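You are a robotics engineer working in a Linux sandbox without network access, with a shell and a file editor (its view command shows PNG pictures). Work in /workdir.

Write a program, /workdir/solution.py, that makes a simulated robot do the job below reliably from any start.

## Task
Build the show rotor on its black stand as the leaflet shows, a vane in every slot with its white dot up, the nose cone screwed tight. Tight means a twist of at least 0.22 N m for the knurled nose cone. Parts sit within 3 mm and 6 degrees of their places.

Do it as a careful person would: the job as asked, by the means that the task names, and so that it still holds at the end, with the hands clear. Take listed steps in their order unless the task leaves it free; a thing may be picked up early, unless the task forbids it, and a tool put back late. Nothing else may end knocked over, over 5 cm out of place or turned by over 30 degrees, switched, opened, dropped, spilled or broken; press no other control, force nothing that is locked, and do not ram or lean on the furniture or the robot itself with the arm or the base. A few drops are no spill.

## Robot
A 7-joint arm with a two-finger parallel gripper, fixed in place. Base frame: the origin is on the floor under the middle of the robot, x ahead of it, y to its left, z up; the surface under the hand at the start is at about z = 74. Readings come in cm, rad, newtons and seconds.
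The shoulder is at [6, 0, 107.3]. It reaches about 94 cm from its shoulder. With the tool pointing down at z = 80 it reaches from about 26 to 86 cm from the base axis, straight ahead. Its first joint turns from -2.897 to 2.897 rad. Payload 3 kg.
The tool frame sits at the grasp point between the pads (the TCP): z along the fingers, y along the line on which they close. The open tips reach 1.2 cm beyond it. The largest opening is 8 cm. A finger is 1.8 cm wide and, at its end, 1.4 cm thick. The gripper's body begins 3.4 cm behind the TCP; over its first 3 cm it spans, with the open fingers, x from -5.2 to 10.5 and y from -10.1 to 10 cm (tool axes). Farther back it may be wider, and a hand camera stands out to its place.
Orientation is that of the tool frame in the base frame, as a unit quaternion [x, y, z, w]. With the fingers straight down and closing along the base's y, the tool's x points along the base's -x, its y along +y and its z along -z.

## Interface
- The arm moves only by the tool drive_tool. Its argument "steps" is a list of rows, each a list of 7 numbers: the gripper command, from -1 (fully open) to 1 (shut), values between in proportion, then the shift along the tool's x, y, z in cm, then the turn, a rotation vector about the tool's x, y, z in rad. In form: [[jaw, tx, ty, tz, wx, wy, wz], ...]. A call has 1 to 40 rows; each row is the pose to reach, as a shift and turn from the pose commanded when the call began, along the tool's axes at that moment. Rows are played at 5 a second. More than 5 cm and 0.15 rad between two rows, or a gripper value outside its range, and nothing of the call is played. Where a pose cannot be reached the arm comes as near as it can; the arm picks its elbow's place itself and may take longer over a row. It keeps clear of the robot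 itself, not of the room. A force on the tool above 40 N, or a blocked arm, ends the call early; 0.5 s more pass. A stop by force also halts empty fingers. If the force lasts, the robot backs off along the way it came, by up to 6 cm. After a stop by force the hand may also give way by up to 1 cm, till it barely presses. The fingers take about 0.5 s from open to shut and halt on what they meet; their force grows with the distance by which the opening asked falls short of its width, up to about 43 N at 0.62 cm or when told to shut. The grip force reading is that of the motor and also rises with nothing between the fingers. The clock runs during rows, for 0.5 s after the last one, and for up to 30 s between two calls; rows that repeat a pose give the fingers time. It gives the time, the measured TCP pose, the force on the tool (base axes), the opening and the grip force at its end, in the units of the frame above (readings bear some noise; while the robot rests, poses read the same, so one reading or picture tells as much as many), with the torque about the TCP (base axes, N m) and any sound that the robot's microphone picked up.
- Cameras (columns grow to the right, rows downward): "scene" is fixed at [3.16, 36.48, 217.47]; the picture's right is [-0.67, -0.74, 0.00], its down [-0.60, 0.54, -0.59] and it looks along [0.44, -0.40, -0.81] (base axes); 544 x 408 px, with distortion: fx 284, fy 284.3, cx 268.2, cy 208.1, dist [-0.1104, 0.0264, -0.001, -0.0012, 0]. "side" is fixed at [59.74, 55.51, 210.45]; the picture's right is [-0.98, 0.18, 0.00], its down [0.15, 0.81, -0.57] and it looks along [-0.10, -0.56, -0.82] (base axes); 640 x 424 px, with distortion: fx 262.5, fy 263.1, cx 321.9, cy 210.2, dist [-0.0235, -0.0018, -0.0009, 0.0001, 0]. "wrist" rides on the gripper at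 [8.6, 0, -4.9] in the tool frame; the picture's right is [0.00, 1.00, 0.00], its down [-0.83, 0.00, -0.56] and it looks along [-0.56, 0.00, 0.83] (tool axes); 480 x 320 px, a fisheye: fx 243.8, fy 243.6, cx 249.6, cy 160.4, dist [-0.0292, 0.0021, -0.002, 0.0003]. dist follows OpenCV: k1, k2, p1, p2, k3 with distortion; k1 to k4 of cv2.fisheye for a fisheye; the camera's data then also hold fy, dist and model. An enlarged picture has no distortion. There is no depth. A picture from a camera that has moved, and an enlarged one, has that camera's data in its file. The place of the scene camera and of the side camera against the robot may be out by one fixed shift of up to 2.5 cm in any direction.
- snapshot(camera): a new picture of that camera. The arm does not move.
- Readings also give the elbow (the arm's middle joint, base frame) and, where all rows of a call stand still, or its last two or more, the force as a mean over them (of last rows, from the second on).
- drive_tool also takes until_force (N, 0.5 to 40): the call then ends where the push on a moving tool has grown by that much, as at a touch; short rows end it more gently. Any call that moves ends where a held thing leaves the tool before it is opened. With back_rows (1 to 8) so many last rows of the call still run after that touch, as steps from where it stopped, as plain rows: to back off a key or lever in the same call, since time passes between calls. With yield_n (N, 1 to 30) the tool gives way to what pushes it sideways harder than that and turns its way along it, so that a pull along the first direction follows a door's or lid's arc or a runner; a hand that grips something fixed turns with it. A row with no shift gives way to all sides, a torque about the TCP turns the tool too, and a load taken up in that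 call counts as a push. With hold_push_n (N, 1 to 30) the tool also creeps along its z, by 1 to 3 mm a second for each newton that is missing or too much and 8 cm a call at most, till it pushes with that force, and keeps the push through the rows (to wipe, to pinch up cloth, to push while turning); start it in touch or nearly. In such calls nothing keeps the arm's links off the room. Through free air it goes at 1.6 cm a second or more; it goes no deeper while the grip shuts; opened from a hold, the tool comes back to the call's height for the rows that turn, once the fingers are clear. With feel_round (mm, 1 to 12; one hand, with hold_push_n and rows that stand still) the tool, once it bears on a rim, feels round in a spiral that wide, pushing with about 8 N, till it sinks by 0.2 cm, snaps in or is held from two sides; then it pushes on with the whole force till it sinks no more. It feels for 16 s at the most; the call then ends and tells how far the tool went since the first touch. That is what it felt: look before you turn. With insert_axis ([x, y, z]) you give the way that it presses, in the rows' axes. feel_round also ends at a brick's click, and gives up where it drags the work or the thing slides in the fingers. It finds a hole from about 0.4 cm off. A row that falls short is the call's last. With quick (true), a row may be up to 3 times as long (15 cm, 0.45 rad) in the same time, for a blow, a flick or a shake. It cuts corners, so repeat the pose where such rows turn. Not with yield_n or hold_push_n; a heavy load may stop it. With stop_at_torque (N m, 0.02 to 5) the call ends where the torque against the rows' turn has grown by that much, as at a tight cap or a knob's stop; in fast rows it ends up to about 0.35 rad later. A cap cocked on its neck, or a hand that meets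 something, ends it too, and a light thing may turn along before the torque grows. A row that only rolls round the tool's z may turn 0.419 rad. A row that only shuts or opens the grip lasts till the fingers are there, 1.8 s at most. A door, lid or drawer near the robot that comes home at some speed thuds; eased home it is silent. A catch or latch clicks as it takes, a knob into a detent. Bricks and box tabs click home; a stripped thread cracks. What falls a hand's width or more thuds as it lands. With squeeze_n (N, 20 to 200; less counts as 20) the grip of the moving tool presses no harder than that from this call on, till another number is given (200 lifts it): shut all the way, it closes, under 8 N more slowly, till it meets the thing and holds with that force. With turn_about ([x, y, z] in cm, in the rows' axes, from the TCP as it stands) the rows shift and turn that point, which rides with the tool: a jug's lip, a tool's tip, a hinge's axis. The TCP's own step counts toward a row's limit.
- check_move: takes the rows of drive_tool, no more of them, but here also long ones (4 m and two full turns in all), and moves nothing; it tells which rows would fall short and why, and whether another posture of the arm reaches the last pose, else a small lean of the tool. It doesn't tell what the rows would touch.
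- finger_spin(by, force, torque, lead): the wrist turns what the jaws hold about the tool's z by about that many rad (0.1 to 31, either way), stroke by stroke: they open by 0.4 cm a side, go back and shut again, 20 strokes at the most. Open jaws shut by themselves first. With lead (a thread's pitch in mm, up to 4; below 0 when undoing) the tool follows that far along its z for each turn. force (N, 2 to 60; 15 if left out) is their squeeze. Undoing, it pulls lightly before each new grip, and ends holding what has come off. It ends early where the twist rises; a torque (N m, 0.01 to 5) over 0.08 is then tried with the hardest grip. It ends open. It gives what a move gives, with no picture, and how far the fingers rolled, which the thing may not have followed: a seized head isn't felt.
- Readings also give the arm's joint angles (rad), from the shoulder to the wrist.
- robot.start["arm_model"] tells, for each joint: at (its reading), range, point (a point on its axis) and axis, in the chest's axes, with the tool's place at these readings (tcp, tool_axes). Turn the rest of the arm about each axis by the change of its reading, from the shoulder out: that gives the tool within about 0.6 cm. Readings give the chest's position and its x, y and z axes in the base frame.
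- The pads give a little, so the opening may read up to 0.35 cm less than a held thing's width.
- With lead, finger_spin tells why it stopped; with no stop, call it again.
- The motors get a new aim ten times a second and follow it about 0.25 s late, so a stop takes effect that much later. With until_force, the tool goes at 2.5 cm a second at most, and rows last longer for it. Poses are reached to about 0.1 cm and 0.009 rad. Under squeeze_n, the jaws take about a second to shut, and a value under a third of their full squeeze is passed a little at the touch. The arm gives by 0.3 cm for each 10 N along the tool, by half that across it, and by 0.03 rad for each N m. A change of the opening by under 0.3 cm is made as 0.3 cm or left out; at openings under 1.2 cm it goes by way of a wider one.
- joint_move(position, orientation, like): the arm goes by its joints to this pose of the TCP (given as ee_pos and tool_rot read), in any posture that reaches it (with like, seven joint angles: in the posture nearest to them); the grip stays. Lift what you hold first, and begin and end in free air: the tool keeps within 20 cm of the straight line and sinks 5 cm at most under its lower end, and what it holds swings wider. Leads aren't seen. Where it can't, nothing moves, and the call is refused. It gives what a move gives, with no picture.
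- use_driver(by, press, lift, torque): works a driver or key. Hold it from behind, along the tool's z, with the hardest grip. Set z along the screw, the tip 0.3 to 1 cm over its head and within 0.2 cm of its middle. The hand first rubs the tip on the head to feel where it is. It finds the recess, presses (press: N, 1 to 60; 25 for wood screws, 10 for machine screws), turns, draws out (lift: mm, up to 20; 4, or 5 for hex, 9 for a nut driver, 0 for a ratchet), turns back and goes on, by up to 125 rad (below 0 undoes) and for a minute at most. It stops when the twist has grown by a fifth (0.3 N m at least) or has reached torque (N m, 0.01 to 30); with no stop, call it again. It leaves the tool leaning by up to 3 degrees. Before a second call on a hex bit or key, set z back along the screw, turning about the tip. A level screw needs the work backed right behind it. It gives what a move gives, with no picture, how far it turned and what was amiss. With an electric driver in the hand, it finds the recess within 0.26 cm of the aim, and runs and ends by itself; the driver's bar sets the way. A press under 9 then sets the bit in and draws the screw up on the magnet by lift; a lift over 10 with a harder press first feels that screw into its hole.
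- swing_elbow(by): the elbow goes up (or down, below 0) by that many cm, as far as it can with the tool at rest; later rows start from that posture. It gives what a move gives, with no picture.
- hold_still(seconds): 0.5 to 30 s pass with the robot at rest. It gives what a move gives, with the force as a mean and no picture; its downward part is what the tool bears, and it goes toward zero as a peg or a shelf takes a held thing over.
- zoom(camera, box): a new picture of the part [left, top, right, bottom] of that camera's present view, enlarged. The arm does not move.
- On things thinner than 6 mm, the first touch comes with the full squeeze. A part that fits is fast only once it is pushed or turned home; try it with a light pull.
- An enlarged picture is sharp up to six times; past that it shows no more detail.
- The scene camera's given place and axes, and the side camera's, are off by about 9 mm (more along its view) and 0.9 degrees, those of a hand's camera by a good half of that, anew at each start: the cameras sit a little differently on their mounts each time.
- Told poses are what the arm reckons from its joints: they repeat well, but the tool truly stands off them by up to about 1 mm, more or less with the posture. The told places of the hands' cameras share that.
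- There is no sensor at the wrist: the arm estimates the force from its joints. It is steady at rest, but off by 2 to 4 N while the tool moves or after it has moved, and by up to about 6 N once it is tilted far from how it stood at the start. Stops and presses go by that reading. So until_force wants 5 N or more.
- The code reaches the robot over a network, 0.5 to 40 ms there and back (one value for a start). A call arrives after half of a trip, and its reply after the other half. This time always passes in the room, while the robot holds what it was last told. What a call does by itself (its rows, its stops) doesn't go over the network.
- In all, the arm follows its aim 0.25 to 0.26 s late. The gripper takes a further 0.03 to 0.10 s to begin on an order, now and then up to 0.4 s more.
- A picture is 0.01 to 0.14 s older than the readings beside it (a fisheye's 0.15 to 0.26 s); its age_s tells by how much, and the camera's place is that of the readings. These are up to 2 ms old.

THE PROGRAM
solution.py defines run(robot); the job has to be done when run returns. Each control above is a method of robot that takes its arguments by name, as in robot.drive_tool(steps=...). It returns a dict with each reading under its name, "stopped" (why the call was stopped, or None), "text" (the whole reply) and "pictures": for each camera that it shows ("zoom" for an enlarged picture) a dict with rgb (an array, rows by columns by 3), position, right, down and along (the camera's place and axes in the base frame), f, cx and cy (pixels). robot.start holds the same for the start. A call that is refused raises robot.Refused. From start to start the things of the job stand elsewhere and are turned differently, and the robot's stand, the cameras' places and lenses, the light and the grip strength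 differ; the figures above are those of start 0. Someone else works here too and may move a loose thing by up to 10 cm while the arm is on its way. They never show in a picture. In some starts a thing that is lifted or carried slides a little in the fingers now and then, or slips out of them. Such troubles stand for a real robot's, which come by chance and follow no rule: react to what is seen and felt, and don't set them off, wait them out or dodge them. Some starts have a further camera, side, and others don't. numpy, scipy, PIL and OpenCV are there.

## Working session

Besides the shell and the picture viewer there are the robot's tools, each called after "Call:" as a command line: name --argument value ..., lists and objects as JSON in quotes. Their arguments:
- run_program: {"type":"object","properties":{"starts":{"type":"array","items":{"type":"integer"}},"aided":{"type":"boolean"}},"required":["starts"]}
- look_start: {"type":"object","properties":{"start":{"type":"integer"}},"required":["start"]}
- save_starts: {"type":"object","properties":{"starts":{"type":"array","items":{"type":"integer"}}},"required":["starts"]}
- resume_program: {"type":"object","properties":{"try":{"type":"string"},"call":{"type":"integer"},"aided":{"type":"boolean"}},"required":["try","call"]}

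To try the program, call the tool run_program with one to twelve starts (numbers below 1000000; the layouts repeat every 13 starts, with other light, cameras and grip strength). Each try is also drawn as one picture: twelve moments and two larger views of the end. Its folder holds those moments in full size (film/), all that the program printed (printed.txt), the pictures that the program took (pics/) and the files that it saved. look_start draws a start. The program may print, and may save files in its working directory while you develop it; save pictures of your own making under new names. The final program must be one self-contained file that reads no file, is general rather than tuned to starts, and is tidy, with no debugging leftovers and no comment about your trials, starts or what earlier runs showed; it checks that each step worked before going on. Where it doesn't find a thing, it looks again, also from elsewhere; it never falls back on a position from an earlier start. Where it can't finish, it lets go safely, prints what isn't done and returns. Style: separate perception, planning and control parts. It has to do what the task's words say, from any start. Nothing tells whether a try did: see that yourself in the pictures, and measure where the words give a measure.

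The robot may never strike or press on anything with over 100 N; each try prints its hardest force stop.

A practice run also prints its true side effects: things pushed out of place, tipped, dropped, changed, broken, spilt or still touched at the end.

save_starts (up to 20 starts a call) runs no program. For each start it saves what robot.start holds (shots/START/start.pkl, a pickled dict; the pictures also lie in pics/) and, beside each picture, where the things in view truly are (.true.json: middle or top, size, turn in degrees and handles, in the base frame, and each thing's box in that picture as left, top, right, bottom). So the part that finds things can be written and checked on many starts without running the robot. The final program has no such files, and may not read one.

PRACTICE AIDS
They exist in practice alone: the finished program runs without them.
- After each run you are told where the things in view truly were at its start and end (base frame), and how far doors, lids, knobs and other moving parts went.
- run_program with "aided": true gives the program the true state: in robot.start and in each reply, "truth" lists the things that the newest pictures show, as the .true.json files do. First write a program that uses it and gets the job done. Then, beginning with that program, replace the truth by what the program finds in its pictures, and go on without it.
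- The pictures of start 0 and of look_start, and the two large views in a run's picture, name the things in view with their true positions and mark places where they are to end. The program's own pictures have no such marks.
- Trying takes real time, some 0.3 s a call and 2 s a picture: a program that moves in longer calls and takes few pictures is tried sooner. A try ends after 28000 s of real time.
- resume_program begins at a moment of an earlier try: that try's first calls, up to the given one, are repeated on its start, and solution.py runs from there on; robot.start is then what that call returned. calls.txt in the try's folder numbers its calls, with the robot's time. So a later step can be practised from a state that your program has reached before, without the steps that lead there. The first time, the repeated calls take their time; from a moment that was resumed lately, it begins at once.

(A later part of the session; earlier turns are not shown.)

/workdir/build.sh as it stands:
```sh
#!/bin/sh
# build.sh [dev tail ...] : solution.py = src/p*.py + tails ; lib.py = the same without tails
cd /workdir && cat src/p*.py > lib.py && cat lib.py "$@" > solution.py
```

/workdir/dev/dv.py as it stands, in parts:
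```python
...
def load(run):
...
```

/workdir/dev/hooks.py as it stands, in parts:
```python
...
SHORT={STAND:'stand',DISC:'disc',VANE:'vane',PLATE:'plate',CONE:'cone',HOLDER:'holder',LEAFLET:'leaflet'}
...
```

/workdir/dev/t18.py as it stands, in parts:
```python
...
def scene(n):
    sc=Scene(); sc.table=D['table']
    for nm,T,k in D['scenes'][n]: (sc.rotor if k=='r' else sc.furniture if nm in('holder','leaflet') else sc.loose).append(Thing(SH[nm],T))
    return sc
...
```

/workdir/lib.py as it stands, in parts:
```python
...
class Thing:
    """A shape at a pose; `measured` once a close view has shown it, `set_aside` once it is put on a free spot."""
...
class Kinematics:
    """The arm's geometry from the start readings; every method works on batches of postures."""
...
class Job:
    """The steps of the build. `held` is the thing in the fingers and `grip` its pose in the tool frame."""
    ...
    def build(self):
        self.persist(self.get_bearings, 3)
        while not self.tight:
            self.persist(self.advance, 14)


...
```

```bash
cd /workdir; cat dev/hooks.py; cat dev/dv.py; cat dev/x_drop.py; cat dev/x_stress2.py; sed -n 55,90p runs/046_start59/calls.txt; cut -c1-220 runs/046_start59/dev.txt | sed -n 1,90p
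```

```text
import pickle, time, sys, traceback
np.set_printoptions(precision=3,suppress=True,linewidth=170)
LOG=[]; FITS=[]; SCENES=[]; TAG=['']
def show(T): return ' '.join(['%.2f'%v for v in T[:3,3]]+['%.1f'%v for v in np.degrees(Rotation.from_matrix(T[:3,:3]).as_euler('xyz'))])
SHORT={STAND:'stand',DISC:'disc',VANE:'vane',PLATE:'plate',CONE:'cone',HOLDER:'holder',LEAFLET:'leaflet'}
_vi=View.__init__
def _view(self,picture,lens,place,width):
    _vi(self,picture,lens,place,width); self.no=len(LOG); pic=dict(picture); pic['rgb']=cv2.imencode('.png',pic['rgb'])[1]
    LOG.append(dict(pic=pic,place=np.array(place),width=width,tag=TAG[0])); SCENES.append([(SHORT[t.shape],t.pose.copy(),'r' if t in JOB[0].scene.rotor else 'h' if t is JOB[0].held else 'l') for t in JOB[0].scene.things])
View.__init__=_view
JOB=[None]; _ji=Job.__init__
def _job(self,robot): _ji(self,robot); JOB[0]=self
Job.__init__=_job
OUT=open('dev.txt','w')
def say(m): OUT.write(f"[{JOB[0].arm.reply.get('t',0):.0f}] {m}\n"); OUT.flush()
def _wrap(cls,name,fmt,pre=None):
    f=getattr(cls,name)
    def g(self,*a,**k):
        if pre:
            m=pre(self,a,k)
            if m: say(m)
        r=f(self,*a,**k); m=fmt and fmt(self,r,a,k)
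        if m: say(m)
        return r
    setattr(cls,name,g)
_fit=fit
def fit(shape,views,guess,freedom,slacks,others=()):
    r=_fit(shape,views,guess,freedom,slacks,others); FITS.append((SHORT[shape],[v.no for v in views],guess,r[0],r[1],freedom)); return r
def last(name):
    s=[f[4] for f in FITS if f[0]==name and f[1]==[len(LOG)-1]]
    return '' if not s else '%.2f'%s[0] if len(s)==1 else '%.2f>%.2f(%d)'%(s[0],max(s),len(s))
def tag(t):
    def pre(s,a,k): TAG[0]=t
    return pre
_si=Setback.__init__
def _setback(self,*a): _si(self,*a); say(f'!! #{len(LOG)-1} {a[0]} <{" ".join(f.name for f in traceback.extract_stack()[-5:-1] if f.name!="g")}> '+(last(SHORT[JOB[0].held.shape]) if JOB[0].held else ''))
Setback.__init__=_setback
_wrap(Job,'overview',None,tag('survey')); _wrap(Job,'calibrate',lambda s,r,a,k:'cal '+show(s.scene.stand.pose),tag('cal'))
_wrap(Job,'find_stand',None,tag('first')); _wrap(Job,'pick',None,tag('pick'))
_wrap(Job,'survey',lambda s,r,a,k:f'survey #{len(LOG)-1} '+' '.join(f'{SHORT[t.shape][0]}({t.middle[0]:.0f},{t.middle[1]:.0f})' for t in s.scene.loose+s.scene.furniture))
_so=sits_on
def sits_on(seat,shape,view,others):
    r=_so(seat,shape,view,others); say(f' #{view.no} MOUNTED {len(others)} '+('yes' if r is not None else 'NO')+f' sup {last(SHORT[shape])}'); return r
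_wrap(Arm,'screw',lambda s,r,a,k:f'  screw {s.reply["stopped"]} rolled {s.reply.get("fingers rolled")} z {s.tool[2,3]} {[k for k in s.reply if "sound" in k or "hear" in k]}')
_wrap(Job,'set_down',None,lambda s,a,k:' set down')
_wrap(Job,'plan_grasp',lambda s,r,a,k:(r is None and f'  no grasp {SHORT[a[0].shape]} {show(a[0].pose)}') or (len(a)>2 and r.cost>1.5 and f'  grasp cost {r.cost:.1f}'))
_sw=Arm.swing
def _swing(self,goal,joints):
    try: return _sw(self,goal,joints)
    except self.robot.Refused as e: say(f'  REFUSED {str(e)[:150]} from {self.joints.round(2)} to {joints.round(2)}'); raise
Arm.swing=_swing
_wrap(Scene,'inspect',lambda s,r,a,k:f' #{a[1].no} inspect {SHORT[a[0].shape]} {r} {show(a[0].pose)} sup {last(SHORT[a[0].shape])}')
_wrap(Job,'check_grip',lambda s,r,a,k:f' #{r.no} grip {show(inverse(s.grip)@spin(X,np.pi))} w {s.arm.width} sup {last(SHORT[s.held.shape])} z {s.held.pose[2,3]-s.scene.table:.2f}')
_wrap(Job,'line_up',lambda s,r,a,k:f'  lined up: base {FITS[-1][4]:.2f} corr {difference(r[0],s.arm.aim).round(2)} q {s.arm.joints.round(1)}')
_wrap(Arm,'line',lambda s,r,a,k:(not r) and f'  line {str(s.reply["stopped"])[:50]} off {difference(s.tool,a[-1]).round(2)} F {s.force} T {s.reply["torque"]} q {s.joints.round(2)}')
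_wrap(Arm,'swing',lambda s,r,a,k:(not r) and f'  swing {s.reply["stopped"]} off {difference(s.tool,a[0]).round(2)} q {s.joints.round(2)} like {a[1].round(2)}')
_run=run
def run(robot):
    try: _run(robot)
    finally:
        job=JOB[0]
        pickle.dump(dict(log=LOG,fits=FITS,scenes=SCENES,mount=job.lens.mount,cast=job.lens.cast,table=job.scene.table,start={k:v for k,v in robot.start.items() if k!='pictures'},things=[(SHORT[t.shape],t.pose) for t in job.scene.things]),open('log.pkl','wb'))
import sys,os,time,pickle; os.environ['OMP_NUM_THREADS']='1'; os.environ['OPENBLAS_NUM_THREADS']='1'
sys.path.insert(0,'/workdir')
from lib import *
import lib
np.set_printoptions(precision=3,suppress=True,linewidth=170)
def overlay(view,items,size=640,slack=0.02,others=()):
    o=cv2.resize(view.rgb[...,::-1],None,fx=2,fy=2,interpolation=cv2.INTER_CUBIC)
    for shape,T in items:
        s=Sighting(shape,T,view,slack,others)
        for (u,v),w in zip(s.pixels,s.weights): cv2.circle(o,(int((u*2+.5)*8),int((v*2+.5)*8)),9,(0,255,0) if w>0.5 else (0,0,255),-1,cv2.LINE_AA,3)
    return cv2.resize(o,(size,size),interpolation=cv2.INTER_AREA)
def sheet(ims,cols=3,name='/workdir/v.png'):
    ims=list(ims); ims+=[np.zeros_like(ims[0])]*(-len(ims)%cols)
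    cv2.imwrite(name,np.vstack([np.hstack(ims[i:i+cols]) for i in range(0,len(ims),cols)]))
def show(T): return np.r_[T[:3,3],np.degrees(Rotation.from_matrix(T[:3,:3]).as_euler('xyz'))]
def wrist(): return pickle.load(open('/workdir/shots/0/start.pkl','rb'))['pictures']['wrist']
SH=dict(stand=STAND,disc=DISC,vane=VANE,plate=PLATE,cone=CONE,holder=HOLDER,leaflet=LEAFLET); NAMES={v:k for k,v in SH.items()}
def load(run):
    import glob
    D=pickle.load(open(sorted(glob.glob(f'/workdir/runs/{run}*/log.pkl'),key=len)[0],'rb')); lens=Lens(wrist()); lens.mount=D['mount']; lens.cast=D['cast']
    D['lens']=lens
    class L:
        def __getitem__(s,i):
            l=D['log'][i]; pic=dict(l['pic']); pic['rgb']=pic['rgb'] if pic['rgb'].ndim==3 else cv2.imdecode(pic['rgb'],1); v=View(pic,lens,l['place'],l['width']); v.tag=l['tag']; v.no=i; return v
        def tagged(s,*t): return [s[i] for i,l in enumerate(D['log']) if l['tag'] in t]
        def __len__(s): return len(D['log'])
    return D,L()
def scene_at(D,n):
    sc=Scene(); sc.table=D['table']; sc.held=None
    for nm,T,k in D['scenes'][n]:
        t=Thing(SH[nm],T); (sc.rotor if k=='r' else sc.furniture if nm in('holder','leaflet') else sc.loose).append(t)
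        if k=='h': sc.held=t
    return sc
def kin(D): return Kinematics(D['start'])

import os
RNG=[None]
def truth_of(r,name): return [t for t in r.get('truth',[]) if name in t['name']]
def fling(job,target,height):
    """drops the held part near the target while moving"""
    arm=job.arm; rng=RNG[0]; d=unit((target-job.held.middle)*(1,1,0))
    for turn in (0,.7,-.7,1.5,-1.5,2.3,-2.3):
        goal=spin(Z,turn)@pose(arm.aim[:3,:3]); part=point_of(goal@job.grip,job.held.shape.middle)
        goal=shift(job.scene.on_table(target)+height*Z-9*d-part)@goal
        try: job.travel(goal); break
        except Setback as e:
            if 'left the tool' in str(e): raise
    else: return False
    v=arm.aim[:3,:3].T@d*rng.uniform(3,4.9); j=1-2*min(8,arm.width+1.5)/8
    arm._read(arm.robot.drive_tool(steps=[[1 if k<2 else j,*(v*min(k,3)),0,0,0] for k in range(1,6)])); arm.aim=arm.tool; arm.jaw=j; job.held=None
    say(f'FLUNG at {target[:2].round(1)} r {np.linalg.norm((target-job.scene.stand.middle)[:2]):.1f} h {height:.1f}'); return True

def truths(job):
    r=job.arm.robot.snapshot(camera='scene'); return [t for t in r.get('truth',[]) if any(k in t['name'] for k in ('vane','disc','plate','cone')) and 'holder' not in t['name'] and 'tray' not in t['name']]
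def let_fall(job,target,height,tilt):
    arm=job.arm; rng=RNG[0]
    for turn in (0,.7,-.7,1.5,-1.5,2.3,-2.3):
        goal=spin(Z,turn)@pose(arm.aim[:3,:3])@spin(Y,tilt); part=point_of(goal@job.grip,job.held.shape.middle)
        goal=shift(job.scene.on_table(target)+height*Z-part)@goal
        try: job.travel(goal); break
        except Setback as e:
            if 'left the tool' in str(e): raise
    else: return False
    arm.jaws(min(8,arm.width+2)); job.held=None; say(f'DROPPED at {target[:2].round(1)} r {np.linalg.norm((target-job.scene.stand.middle)[:2]):.1f} h {height:.1f} tilt {tilt:.2f}'); return True
_carry=Job.carry
def carry(self,seats):
    if RNG[0] is None: RNG[0]=np.random.default_rng(int(self.lens.focal*1000)+SEED)
    thing=self.held; rng=RNG[0]; d=DROPS.get(thing.shape); st=self.scene.stand.middle
    if d and (mode:=d.pop(0)):
        how,r,h,tilt=mode; target=st+r*level(heading(thing.middle-st)+rng.normal()*.6)
        if (let_fall(self,target,h,tilt) if how=='d' else fling(self,target,h)):
            self.held=thing; self.arm.robot.hold_still(seconds=1); raise Setback('flung')
    return _carry(self,seats)
Job.carry=carry
_sv=Job.survey
def survey(self,*a,**k):
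    _sv(self,*a,**k); T=truths(self); st=self.scene.stand.middle; things=self.scene.loose+self.scene.rotor[1:]
    for t in T:
        c=np.array(t['centre']); m=[x for x in things if SHORT[x.shape] in t['name']]; e=min([np.linalg.norm(x.middle-c) for x in m]+[99]); r=np.linalg.norm((c-st)[:2])
        if e>1.5 or t['tilt']>12 or (r<14 and c[2]<79) or (SHORT[self.missing[0]] in t['name'] and 'vane' not in t['name']): say(f'  truth {t["name"]} {c} tilt {t["tilt"]} yaw {t["yaw"]} r {r:.1f} err {e:.1f}')
Job.survey=survey
class Enough(Exception): pass
BAD=[0]; _ts=Job.take_stock
def take_stock(self,attempt):
    BAD[0]+=1
    if BAD[0]>4: raise Enough
    _ts(self,min(attempt,BAD[0]))
Job.take_stock=take_stock
_c2=Job.carry
def carry2(self,seats): BAD[0]=0; return _c2(self,seats)
Job.carry=carry2
_lg=Job.let_go
def let_go(self,way):
    t=self.held; _lg(self,way)
    if t.shape is not VANE: say('  after let go '+str([(x['centre'],x['tilt']) for x in self.arm.reply.get('truth',[]) if SHORT[t.shape] in x['name']])+str(self.arm.reply.get('sound','')))
Job.let_go=let_go
_run2=run
def run(robot):
    try: _run2(robot)
    except Enough: print('ENOUGH')
55 111.3 s drive_tool
56 112.6 s drive_tool
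57 114.1 s drive_tool
58 115.6 s drive_tool
59 117.1 s joint_move
60 117.1 s zoom
61 119.3 s drive_tool
62 121.7 s drive_tool
63 123.0 s drive_tool
64 124.5 s drive_tool
65 124.5 s zoom
66 125.7 s joint_move
67 127.0 s joint_move
68 128.2 s drive_tool
69 129.5 s drive_tool
70 131.1 s joint_move
71 131.1 s zoom
72 136.5 s joint_move
73 136.5 s zoom
74 140.5 s joint_move
75 140.5 s zoom
76 142.5 s joint_move
77 142.5 s zoom
78 145.6 s joint_move
79 145.6 s zoom
80 148.7 s joint_move
81 148.7 s zoom
82 152.7 s joint_move
83 152.7 s zoom
84 154.6 s joint_move
85 154.6 s zoom
86 154.7 s zoom
87 156.6 s joint_move
88 156.6 s zoom
89 189.3 s joint_move
90 191.3 s joint_move
[26] cal 62.54 -18.99 74.01 -0.2 -0.0 90.3
[72] survey #23 v(85,9) v(58,-36) v(55,-29) v(78,17) v(74,-22) v(79,-35) v(66,-35) v(53,-17) v(49,-38) v(72,-6) p(64,-59) d(56,-6) c(49,-52) l(94,-19) h(73,-39) h(73,1)
[97]  #24 inspect vane True 51.47 -14.35 74.04 0.8 0.7 -56.8 sup 0.79
[106]  #25 grip 2.89 -0.01 1.56 -4.7 -10.6 179.8 w 0.42 sup 0.70 z 7.11
[106]  set down
[109]  #26 grip 2.90 -0.01 1.56 -4.7 -10.6 179.8 w 0.42 sup 0.75 z 4.02
[117]  #27 inspect disc True 55.58 -6.40 74.03 -0.5 -0.1 86.3 sup 0.73>0.75(6)
[124]  #28 grip 0.02 -0.07 3.51 -0.3 -0.5 93.6 w 3.77 sup 0.72 z 7.05
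[127]   swing the held thing left the tool; the commanded pose is now the measured one off [-1.49  3.13 -1.02  0.    0.   -0.02] q [-0.24  0.32 -0.04  2.12  0.02  0.71 -0.34] like [-0.32  0.35  0.    2.03  0.    0.76 -0.
[127] !! #28 the arm did not arrive (the held thing left the tool) <carry travel swing expect> 0.72
[131]  #29 MOUNTED 1 NO sup 0.17>0.18(13)
[149] !! #34 a viewpoint is out of reach <persist take_stock face_rotor travel> 
[237] survey #50 v(85,9) v(55,-29) v(58,-36) v(74,-22) v(78,17) v(79,-35) v(48,-38) v(66,-35) v(42,-19) v(72,-6) p(64,-59) d(60,-13) c(49,-52) l(94,-19) h(73,-39) h(73,1)
[237]   no grasp disc 60.32 -13.01 74.03 0.0 -0.0 11.0
[237] !! #50 no part can be taken <advance mount fetch choose> 
[270]  #51 MOUNTED 1 NO sup 0.17>0.18(13)
[386] survey #73 v(85,9) v(58,-36) v(55,-29) v(74,-22) v(78,17) v(79,-35) v(66,-35) v(48,-38) v(42,-19) v(72,-6) p(64,-59) d(73,-4) c(49,-52) l(94,-19) h(73,-39) h(73,1)
[420]  #74 inspect disc False 72.74 -3.91 73.99 0.0 0.0 -4.0 sup 0.17>0.37(54)
[420] !! #74 the disc is not where it was <pick approach inspect> 
[438]  #75 MOUNTED 1 NO sup 0.17>0.18(13)
[550] survey #97 v(85,9) v(58,-36) v(55,-29) v(74,-22) v(78,17) v(79,-35) v(48,-38) v(66,-35) v(42,-19) v(72,-6) p(64,-59) d(73,-34) c(49,-52) l(94,-19) h(73,-39) h(73,1)
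[584]  #98 inspect disc False 73.14 -34.21 74.01 0.0 0.0 11.8 sup 0.16>0.34(54)
[584] !! #98 the disc is not where it was <pick approach inspect> 
[599]  #99 MOUNTED 1 NO sup 0.17>0.18(13)
[618] !! #104 a viewpoint is out of reach <persist take_stock face_rotor travel> 
[704] survey #120 v(85,9) v(58,-36) v(55,-29) v(74,-22) v(78,17) v(79,-35) v(66,-35) v(49,-38) v(42,-19) v(72,-6) p(64,-59) c(49,-52) l(94,-19) h(73,-39) h(73,1)
[704] !! #120 the disc was not found <persist advance mount fetch> 
[738]  #121 MOUNTED 1 NO sup 0.17>0.17(13)
[856] survey #143 v(85,9) v(58,-36) v(55,-29) v(74,-22) v(78,17) v(79,-35) v(48,-38) v(66,-35) v(42,-19) v(72,-6) p(64,-59) c(49,-52) l(94,-19) h(73,-39) h(73,1)
[856] !! #143 the disc was not found <persist advance mount fetch> 
[891]  #144 MOUNTED 1 NO sup 0.16>0.17(13)
[1001] survey #166 v(85,9) v(58,-36) v(55,-29) v(74,-22) v(78,16) v(79,-35) v(48,-38) v(66,-35) v(42,-19) v(72,-6) p(64,-59) c(49,-52) l(94,-19) h(73,-39) h(73,1)
[1001] !! #166 the disc was not found <persist advance mount fetch> 
[1035]  #167 MOUNTED 1 NO sup 0.17>0.18(13)
[1053] !! #172 a viewpoint is out of reach <persist take_stock face_rotor travel> 
[1144] survey #188 v(85,9) v(58,-36) v(55,-29) v(74,-22) v(78,16) v(79,-35) v(66,-35) v(48,-38) v(42,-19) v(72,-6) p(64,-59) c(49,-52) l(94,-19) h(73,-39) h(73,1)
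[1144] !! #188 the disc was not found <persist advance mount fetch> 
[1178]  #189 MOUNTED 1 NO sup 0.18>0.18(13)
[1300] survey #211 v(85,9) v(55,-29) v(58,-37) v(78,16) v(74,-22) v(79,-35) v(66,-36) v(48,-39) v(42,-19) v(72,-6) p(64,-59) c(49,-52) l(94,-19) h(73,-39) h(73,1)
[1300] !! #211 the disc was not found <persist advance mount fetch> 
[1334]  #212 MOUNTED 1 NO sup 0.16>0.17(13)
[1447] survey #234 v(85,9) v(58,-36) v(55,-29) v(74,-21) v(78,16) v(79,-35) v(66,-35) v(48,-38) v(42,-19) v(72,-6) p(64,-59) d(78,-35) c(49,-52) l(94,-19) h(73,-39) h(73,1)
[1483]  #235 inspect disc False 77.87 -35.24 73.98 0.0 -0.0 -0.2 sup 0.17>0.37(54)
[1483] !! #235 the disc is not where it was <pick approach inspect> 
[1505]  #236 MOUNTED 1 NO sup 0.17>0.18(13)
[1526] !! #241 a viewpoint is out of reach <persist take_stock face_rotor travel> 
[1616] survey #257 v(85,9) v(58,-36) v(55,-29) v(74,-22) v(78,17) v(49,-38) v(66,-35) v(42,-19) v(79,-35) v(72,-6) p(64,-59) c(49,-52) l(94,-19) h(73,-39) h(73,1)
[1616] !! #257 the disc was not found <persist advance mount fetch> 
[1649]  #258 MOUNTED 1 NO sup 0.17>0.20(13)
[1767] survey #280 v(85,9) v(58,-36) v(55,-29) v(74,-22) v(78,17) v(48,-38) v(66,-35) v(42,-19) v(79,-35) v(72,-6) p(64,-59) c(49,-52) l(94,-19) h(73,-39) h(73,1)
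[1767] !! #280 the disc was not found <persist advance mount fetch> 
[1802]  #281 MOUNTED 1 NO sup 0.16>0.17(13)
[1916] survey #303 v(85,9) v(58,-36) v(55,-29) v(74,-22) v(78,17) v(48,-38) v(66,-35) v(42,-19) v(79,-35) v(72,-6) p(64,-59) c(49,-52) l(94,-19) h(73,-39) h(73,1)
[1916] !! #303 the disc was not found <persist advance mount fetch> 
[1950]  #304 MOUNTED 1 NO sup 0.16>0.18(13)
[1971] !! #309 a viewpoint is out of reach <persist take_stock face_rotor travel> 
[2060] survey #325 v(85,9) v(58,-36) v(55,-29) v(74,-22) v(78,16) v(48,-38) v(66,-35) v(42,-19) v(79,-35) v(72,-6) p(64,-59) c(49,-52) l(94,-19) h(73,-39) h(73,1)
[2060] !! #325 the disc was not found <persist advance mount fetch> 
[2060] !! #325 the same step failed again and again <run run build persist> 
```

```bash
cd /workdir; ./build.sh; awk 'length>120' solution.py | wc -l; python3 -m pyflakes solution.py 2>&1 | head; cd dev; time python3 fake.py 0.3 11 0 1 2 2>&1 | tail -12
```

```text
0
python3.13: No module named pyflakes
0 ok {'swing': 305, 'inspect': 45, 'pick': 45, 'drop': 17} {} 57s
1 ok {'swing': 139, 'inspect': 24, 'pick': 24, 'drop': 6} {} 24s
2 ok {'swing': 195, 'inspect': 34, 'pick': 34, 'drop': 9} {} 21s
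real	2m15.237s
user	2m6.393s
sys	0m3.017s
```

```bash
cd /workdir/dev; cat > mkres2.py <<'EOF'
"""mkres2.py RUN SCENE_INDEX STOP_COUNT: resumes RUN with the logged scene; stops once that many things sit on the rotor"""
from dv import *
import base64,subprocess
run,n,stop=sys.argv[1],int(sys.argv[2]),int(sys.argv[3])
D,L=load(run)
print([(a,k) for a,b,k in D['scenes'][n]])
st=dict(start=D['start'],mount=D['mount'],cast=D['cast'],table=D['table'],scene=D['scenes'][n])
tail=f'''
import base64,pickle
ST=pickle.loads(base64.b64decode({base64.b64encode(pickle.dumps(st))!r}))
_init=Job.__init__
def _resumed(self,robot):
    r=robot.hold_still(seconds=.5); r['pictures']=robot.snapshot(camera='wrist')['pictures']
    robot.start={{**ST['start'],**r}}; _init(self,robot); self.kinematics=Kinematics(ST['start'])
    self.lens.mount,self.lens.cast,self.scene.table=ST['mount'],ST['cast'],ST['table']; self.arm.jaw=1-2*self.arm.width/8; sc=self.scene
    SH={{v:k for k,v in SHORT.items()}}
    for nm,T,k in ST['scene']: (sc.rotor if k=='r' else sc.furniture if nm in('holder','leaflet') else sc.loose).append(Thing(SH[nm],T))
Job.__init__=_resumed
Job.get_bearings=lambda s:None
class Enough(Exception): pass
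_adv=Job.advance; BAD=[0]
def advance(self):
    if len(self.scene.rotor)>={stop}: raise Enough
    _adv(self)
Job.advance=advance
_ts=Job.take_stock
def take_stock(self,attempt):
    BAD[0]+=1
    if BAD[0]>4: raise Enough
    _ts(self,attempt)
Job.take_stock=take_stock
_run2=run
def run(robot):
    try: _run2(robot)
    except Enough: print('ENOUGH')
'''
open('/tmp/res_tail.py','w').write(tail)
subprocess.run(['./build.sh','dev/hooks.py','/tmp/res_tail.py'],cwd='/workdir')
EOF
python3 mkres2.py 046_start59 29 3
```

```text
[('stand', 'r'), ('vane', 'l'), ('vane', 'l'), ('vane', 'l'), ('vane', 'l'), ('vane', 'l'), ('vane', 'l'), ('vane', 'l'), ('vane', 'l'), ('vane', 'l'), ('vane', 'l'), ('plate', 'l'), ('cone', 'l'), ('leaflet', 'l'), ('holder', 'l'), ('holder', 'l')]
```

Call:
resume_program --try "046_start59" --call 69

```text
start 59: the program ran to its end; ended at 773 s after 192 calls; force stops 0; side effects: none; picture: runs/047_start59/film.png
truly, at the start (base frame, cm): slotted rotor disc middle [55.6, -6.3, 76.1], turned -94.0 degrees; locking plate middle [63.6, -59.1, 75.0], turned 3.0 degrees; rotor vane middle [78.3, 16.4, 75.2], turned -161.0 degrees; rotor vane middle [84.5, 8.8, 75.2], turned 93.0 degrees; rotor vane middle [73.4, -21.5, 75.2], turned -33.0 degrees; rotor vane middle [53.2, -17.2, 75.2], turned -57.0 degrees; rotor vane middle [71.9, -6.2, 75.6], turned 180.0 degrees; rotor vane middle [55.1, -29.2, 75.2], turned 15.0 degrees; rotor vane middle [65.8, -35.2, 75.2], turned -85.0 degrees; rotor vane middle [48.4, -38.3, 75.2], turned 134.0 degrees; rotor vane middle [57.3, -36.4, 75.2], turned 71.0 degrees; rotor vane middle [79.1, -34.5, 75.2], turned -81.0 degrees; knurled nose cone middle [48.4, -52.3, 76.1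], turned 145.0 degrees; vane holder middle [72.4, -39.0, 74.7], turned -90.0 degrees
truly, at the end (base frame, cm): slotted rotor disc middle [59.8, -12.3, 78.4], turned -101.0 degrees; locking plate middle [63.6, -59.1, 75.0], turned 3.0 degrees; rotor vane middle [78.3, 16.4, 75.2], turned -161.0 degrees; rotor vane middle [84.5, 8.8, 75.2], turned 93.0 degrees; rotor vane middle [73.4, -21.5, 75.2], turned -33.0 degrees; rotor vane middle [41.6, -19.0, 75.2], turned -28.0 degrees; rotor vane middle [47.6, -4.0, 75.2], turned -6.0 degrees; rotor vane middle [55.1, -29.2, 75.2], turned 15.0 degrees; rotor vane middle [65.8, -35.2, 75.2], turned -85.0 degrees; rotor vane middle [48.4, -38.3, 75.2], turned 134.0 degrees; rotor vane middle [57.3, -36.4, 75.2], turned 71.0 degrees; rotor vane middle [79.1, -34.5, 75.2], turned -81.0 degrees; knurled nose cone middle [48.4, -52.3, 76.1], turned 145.0 degrees
Setback: the disc was not found.
Setback: no part can be taken.
Setback: the disc is not where it was.
Setback: the disc was not found.
Setback: the disc was not found.
ENOUGH
```

```bash
cd /workdir; cut -c1-250 runs/047_start59/dev.txt
```

```text
[130] !! #-1 the disc was not found <advance advance mount fetch> 
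[135]  #0 MOUNTED 1 NO sup 0.17>0.17(13)
[154] !! #5 a viewpoint is out of reach <take_stock take_stock face_rotor travel> 
[244] survey #21 v(85,9) v(58,-36) v(55,-29) v(74,-22) v(78,16) v(79,-35) v(66,-35) v(49,-38) v(42,-19) v(72,-6) p(64,-59) d(60,-13) c(49,-52) l(94,-19) h(73,-39) h(73,1)
[244]   no grasp disc 60.43 -12.75 74.04 -0.0 -0.0 14.7
[282]  #22 inspect vane True 75.33 -6.17 74.59 0.7 1.5 -179.8 sup 0.64>0.66(31)
[300]  #23 grip 2.92 -0.02 1.61 -4.9 -10.7 179.8 w 0.42 sup 0.73 z 7.61
[300]  set down
[306]  #24 grip 2.92 -0.02 1.59 -5.1 -10.6 -180.0 w 0.42 sup 0.70 z 4.00
[311]   no grasp disc 60.43 -12.75 74.04 -0.0 -0.0 14.7
[311] !! #24 no part can be taken <advance mount fetch choose> 
[315]  #25 MOUNTED 1 NO sup 0.17>0.18(13)
[434] survey #47 v(85,9) v(55,-29) v(58,-36) v(74,-22) v(78,17) v(79,-35) v(48,-38) v(66,-35) v(42,-19) v(48,-4) p(64,-59) d(73,-34) c(49,-52) l(94,-19) h(73,1) h(73,-39)
[469]  #48 inspect disc False 73.17 -34.03 73.99 -0.0 0.0 -18.6 sup 0.17>0.34(54)
[469] !! #48 the disc is not where it was <pick approach inspect> 
[485]  #49 MOUNTED 1 NO sup 0.16>0.18(13)
[596] survey #71 v(85,9) v(58,-36) v(55,-29) v(74,-22) v(78,17) v(79,-35) v(48,-38) v(66,-35) v(48,-4) v(42,-19) p(64,-59) c(49,-52) l(94,-19) h(73,1) h(73,-39)
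[596] !! #71 the disc was not found <advance advance mount fetch> 
[630]  #72 MOUNTED 1 NO sup 0.17>0.17(13)
[651] !! #77 a viewpoint is out of reach <take_stock take_stock face_rotor travel> 
[740] survey #93 v(85,9) v(58,-36) v(55,-29) v(74,-22) v(78,17) v(79,-35) v(66,-35) v(49,-38) v(42,-19) v(48,-4) p(64,-59) c(49,-52) l(94,-19) h(73,1) h(73,-39)
[740] !! #93 the disc was not found <advance advance mount fetch> 
```

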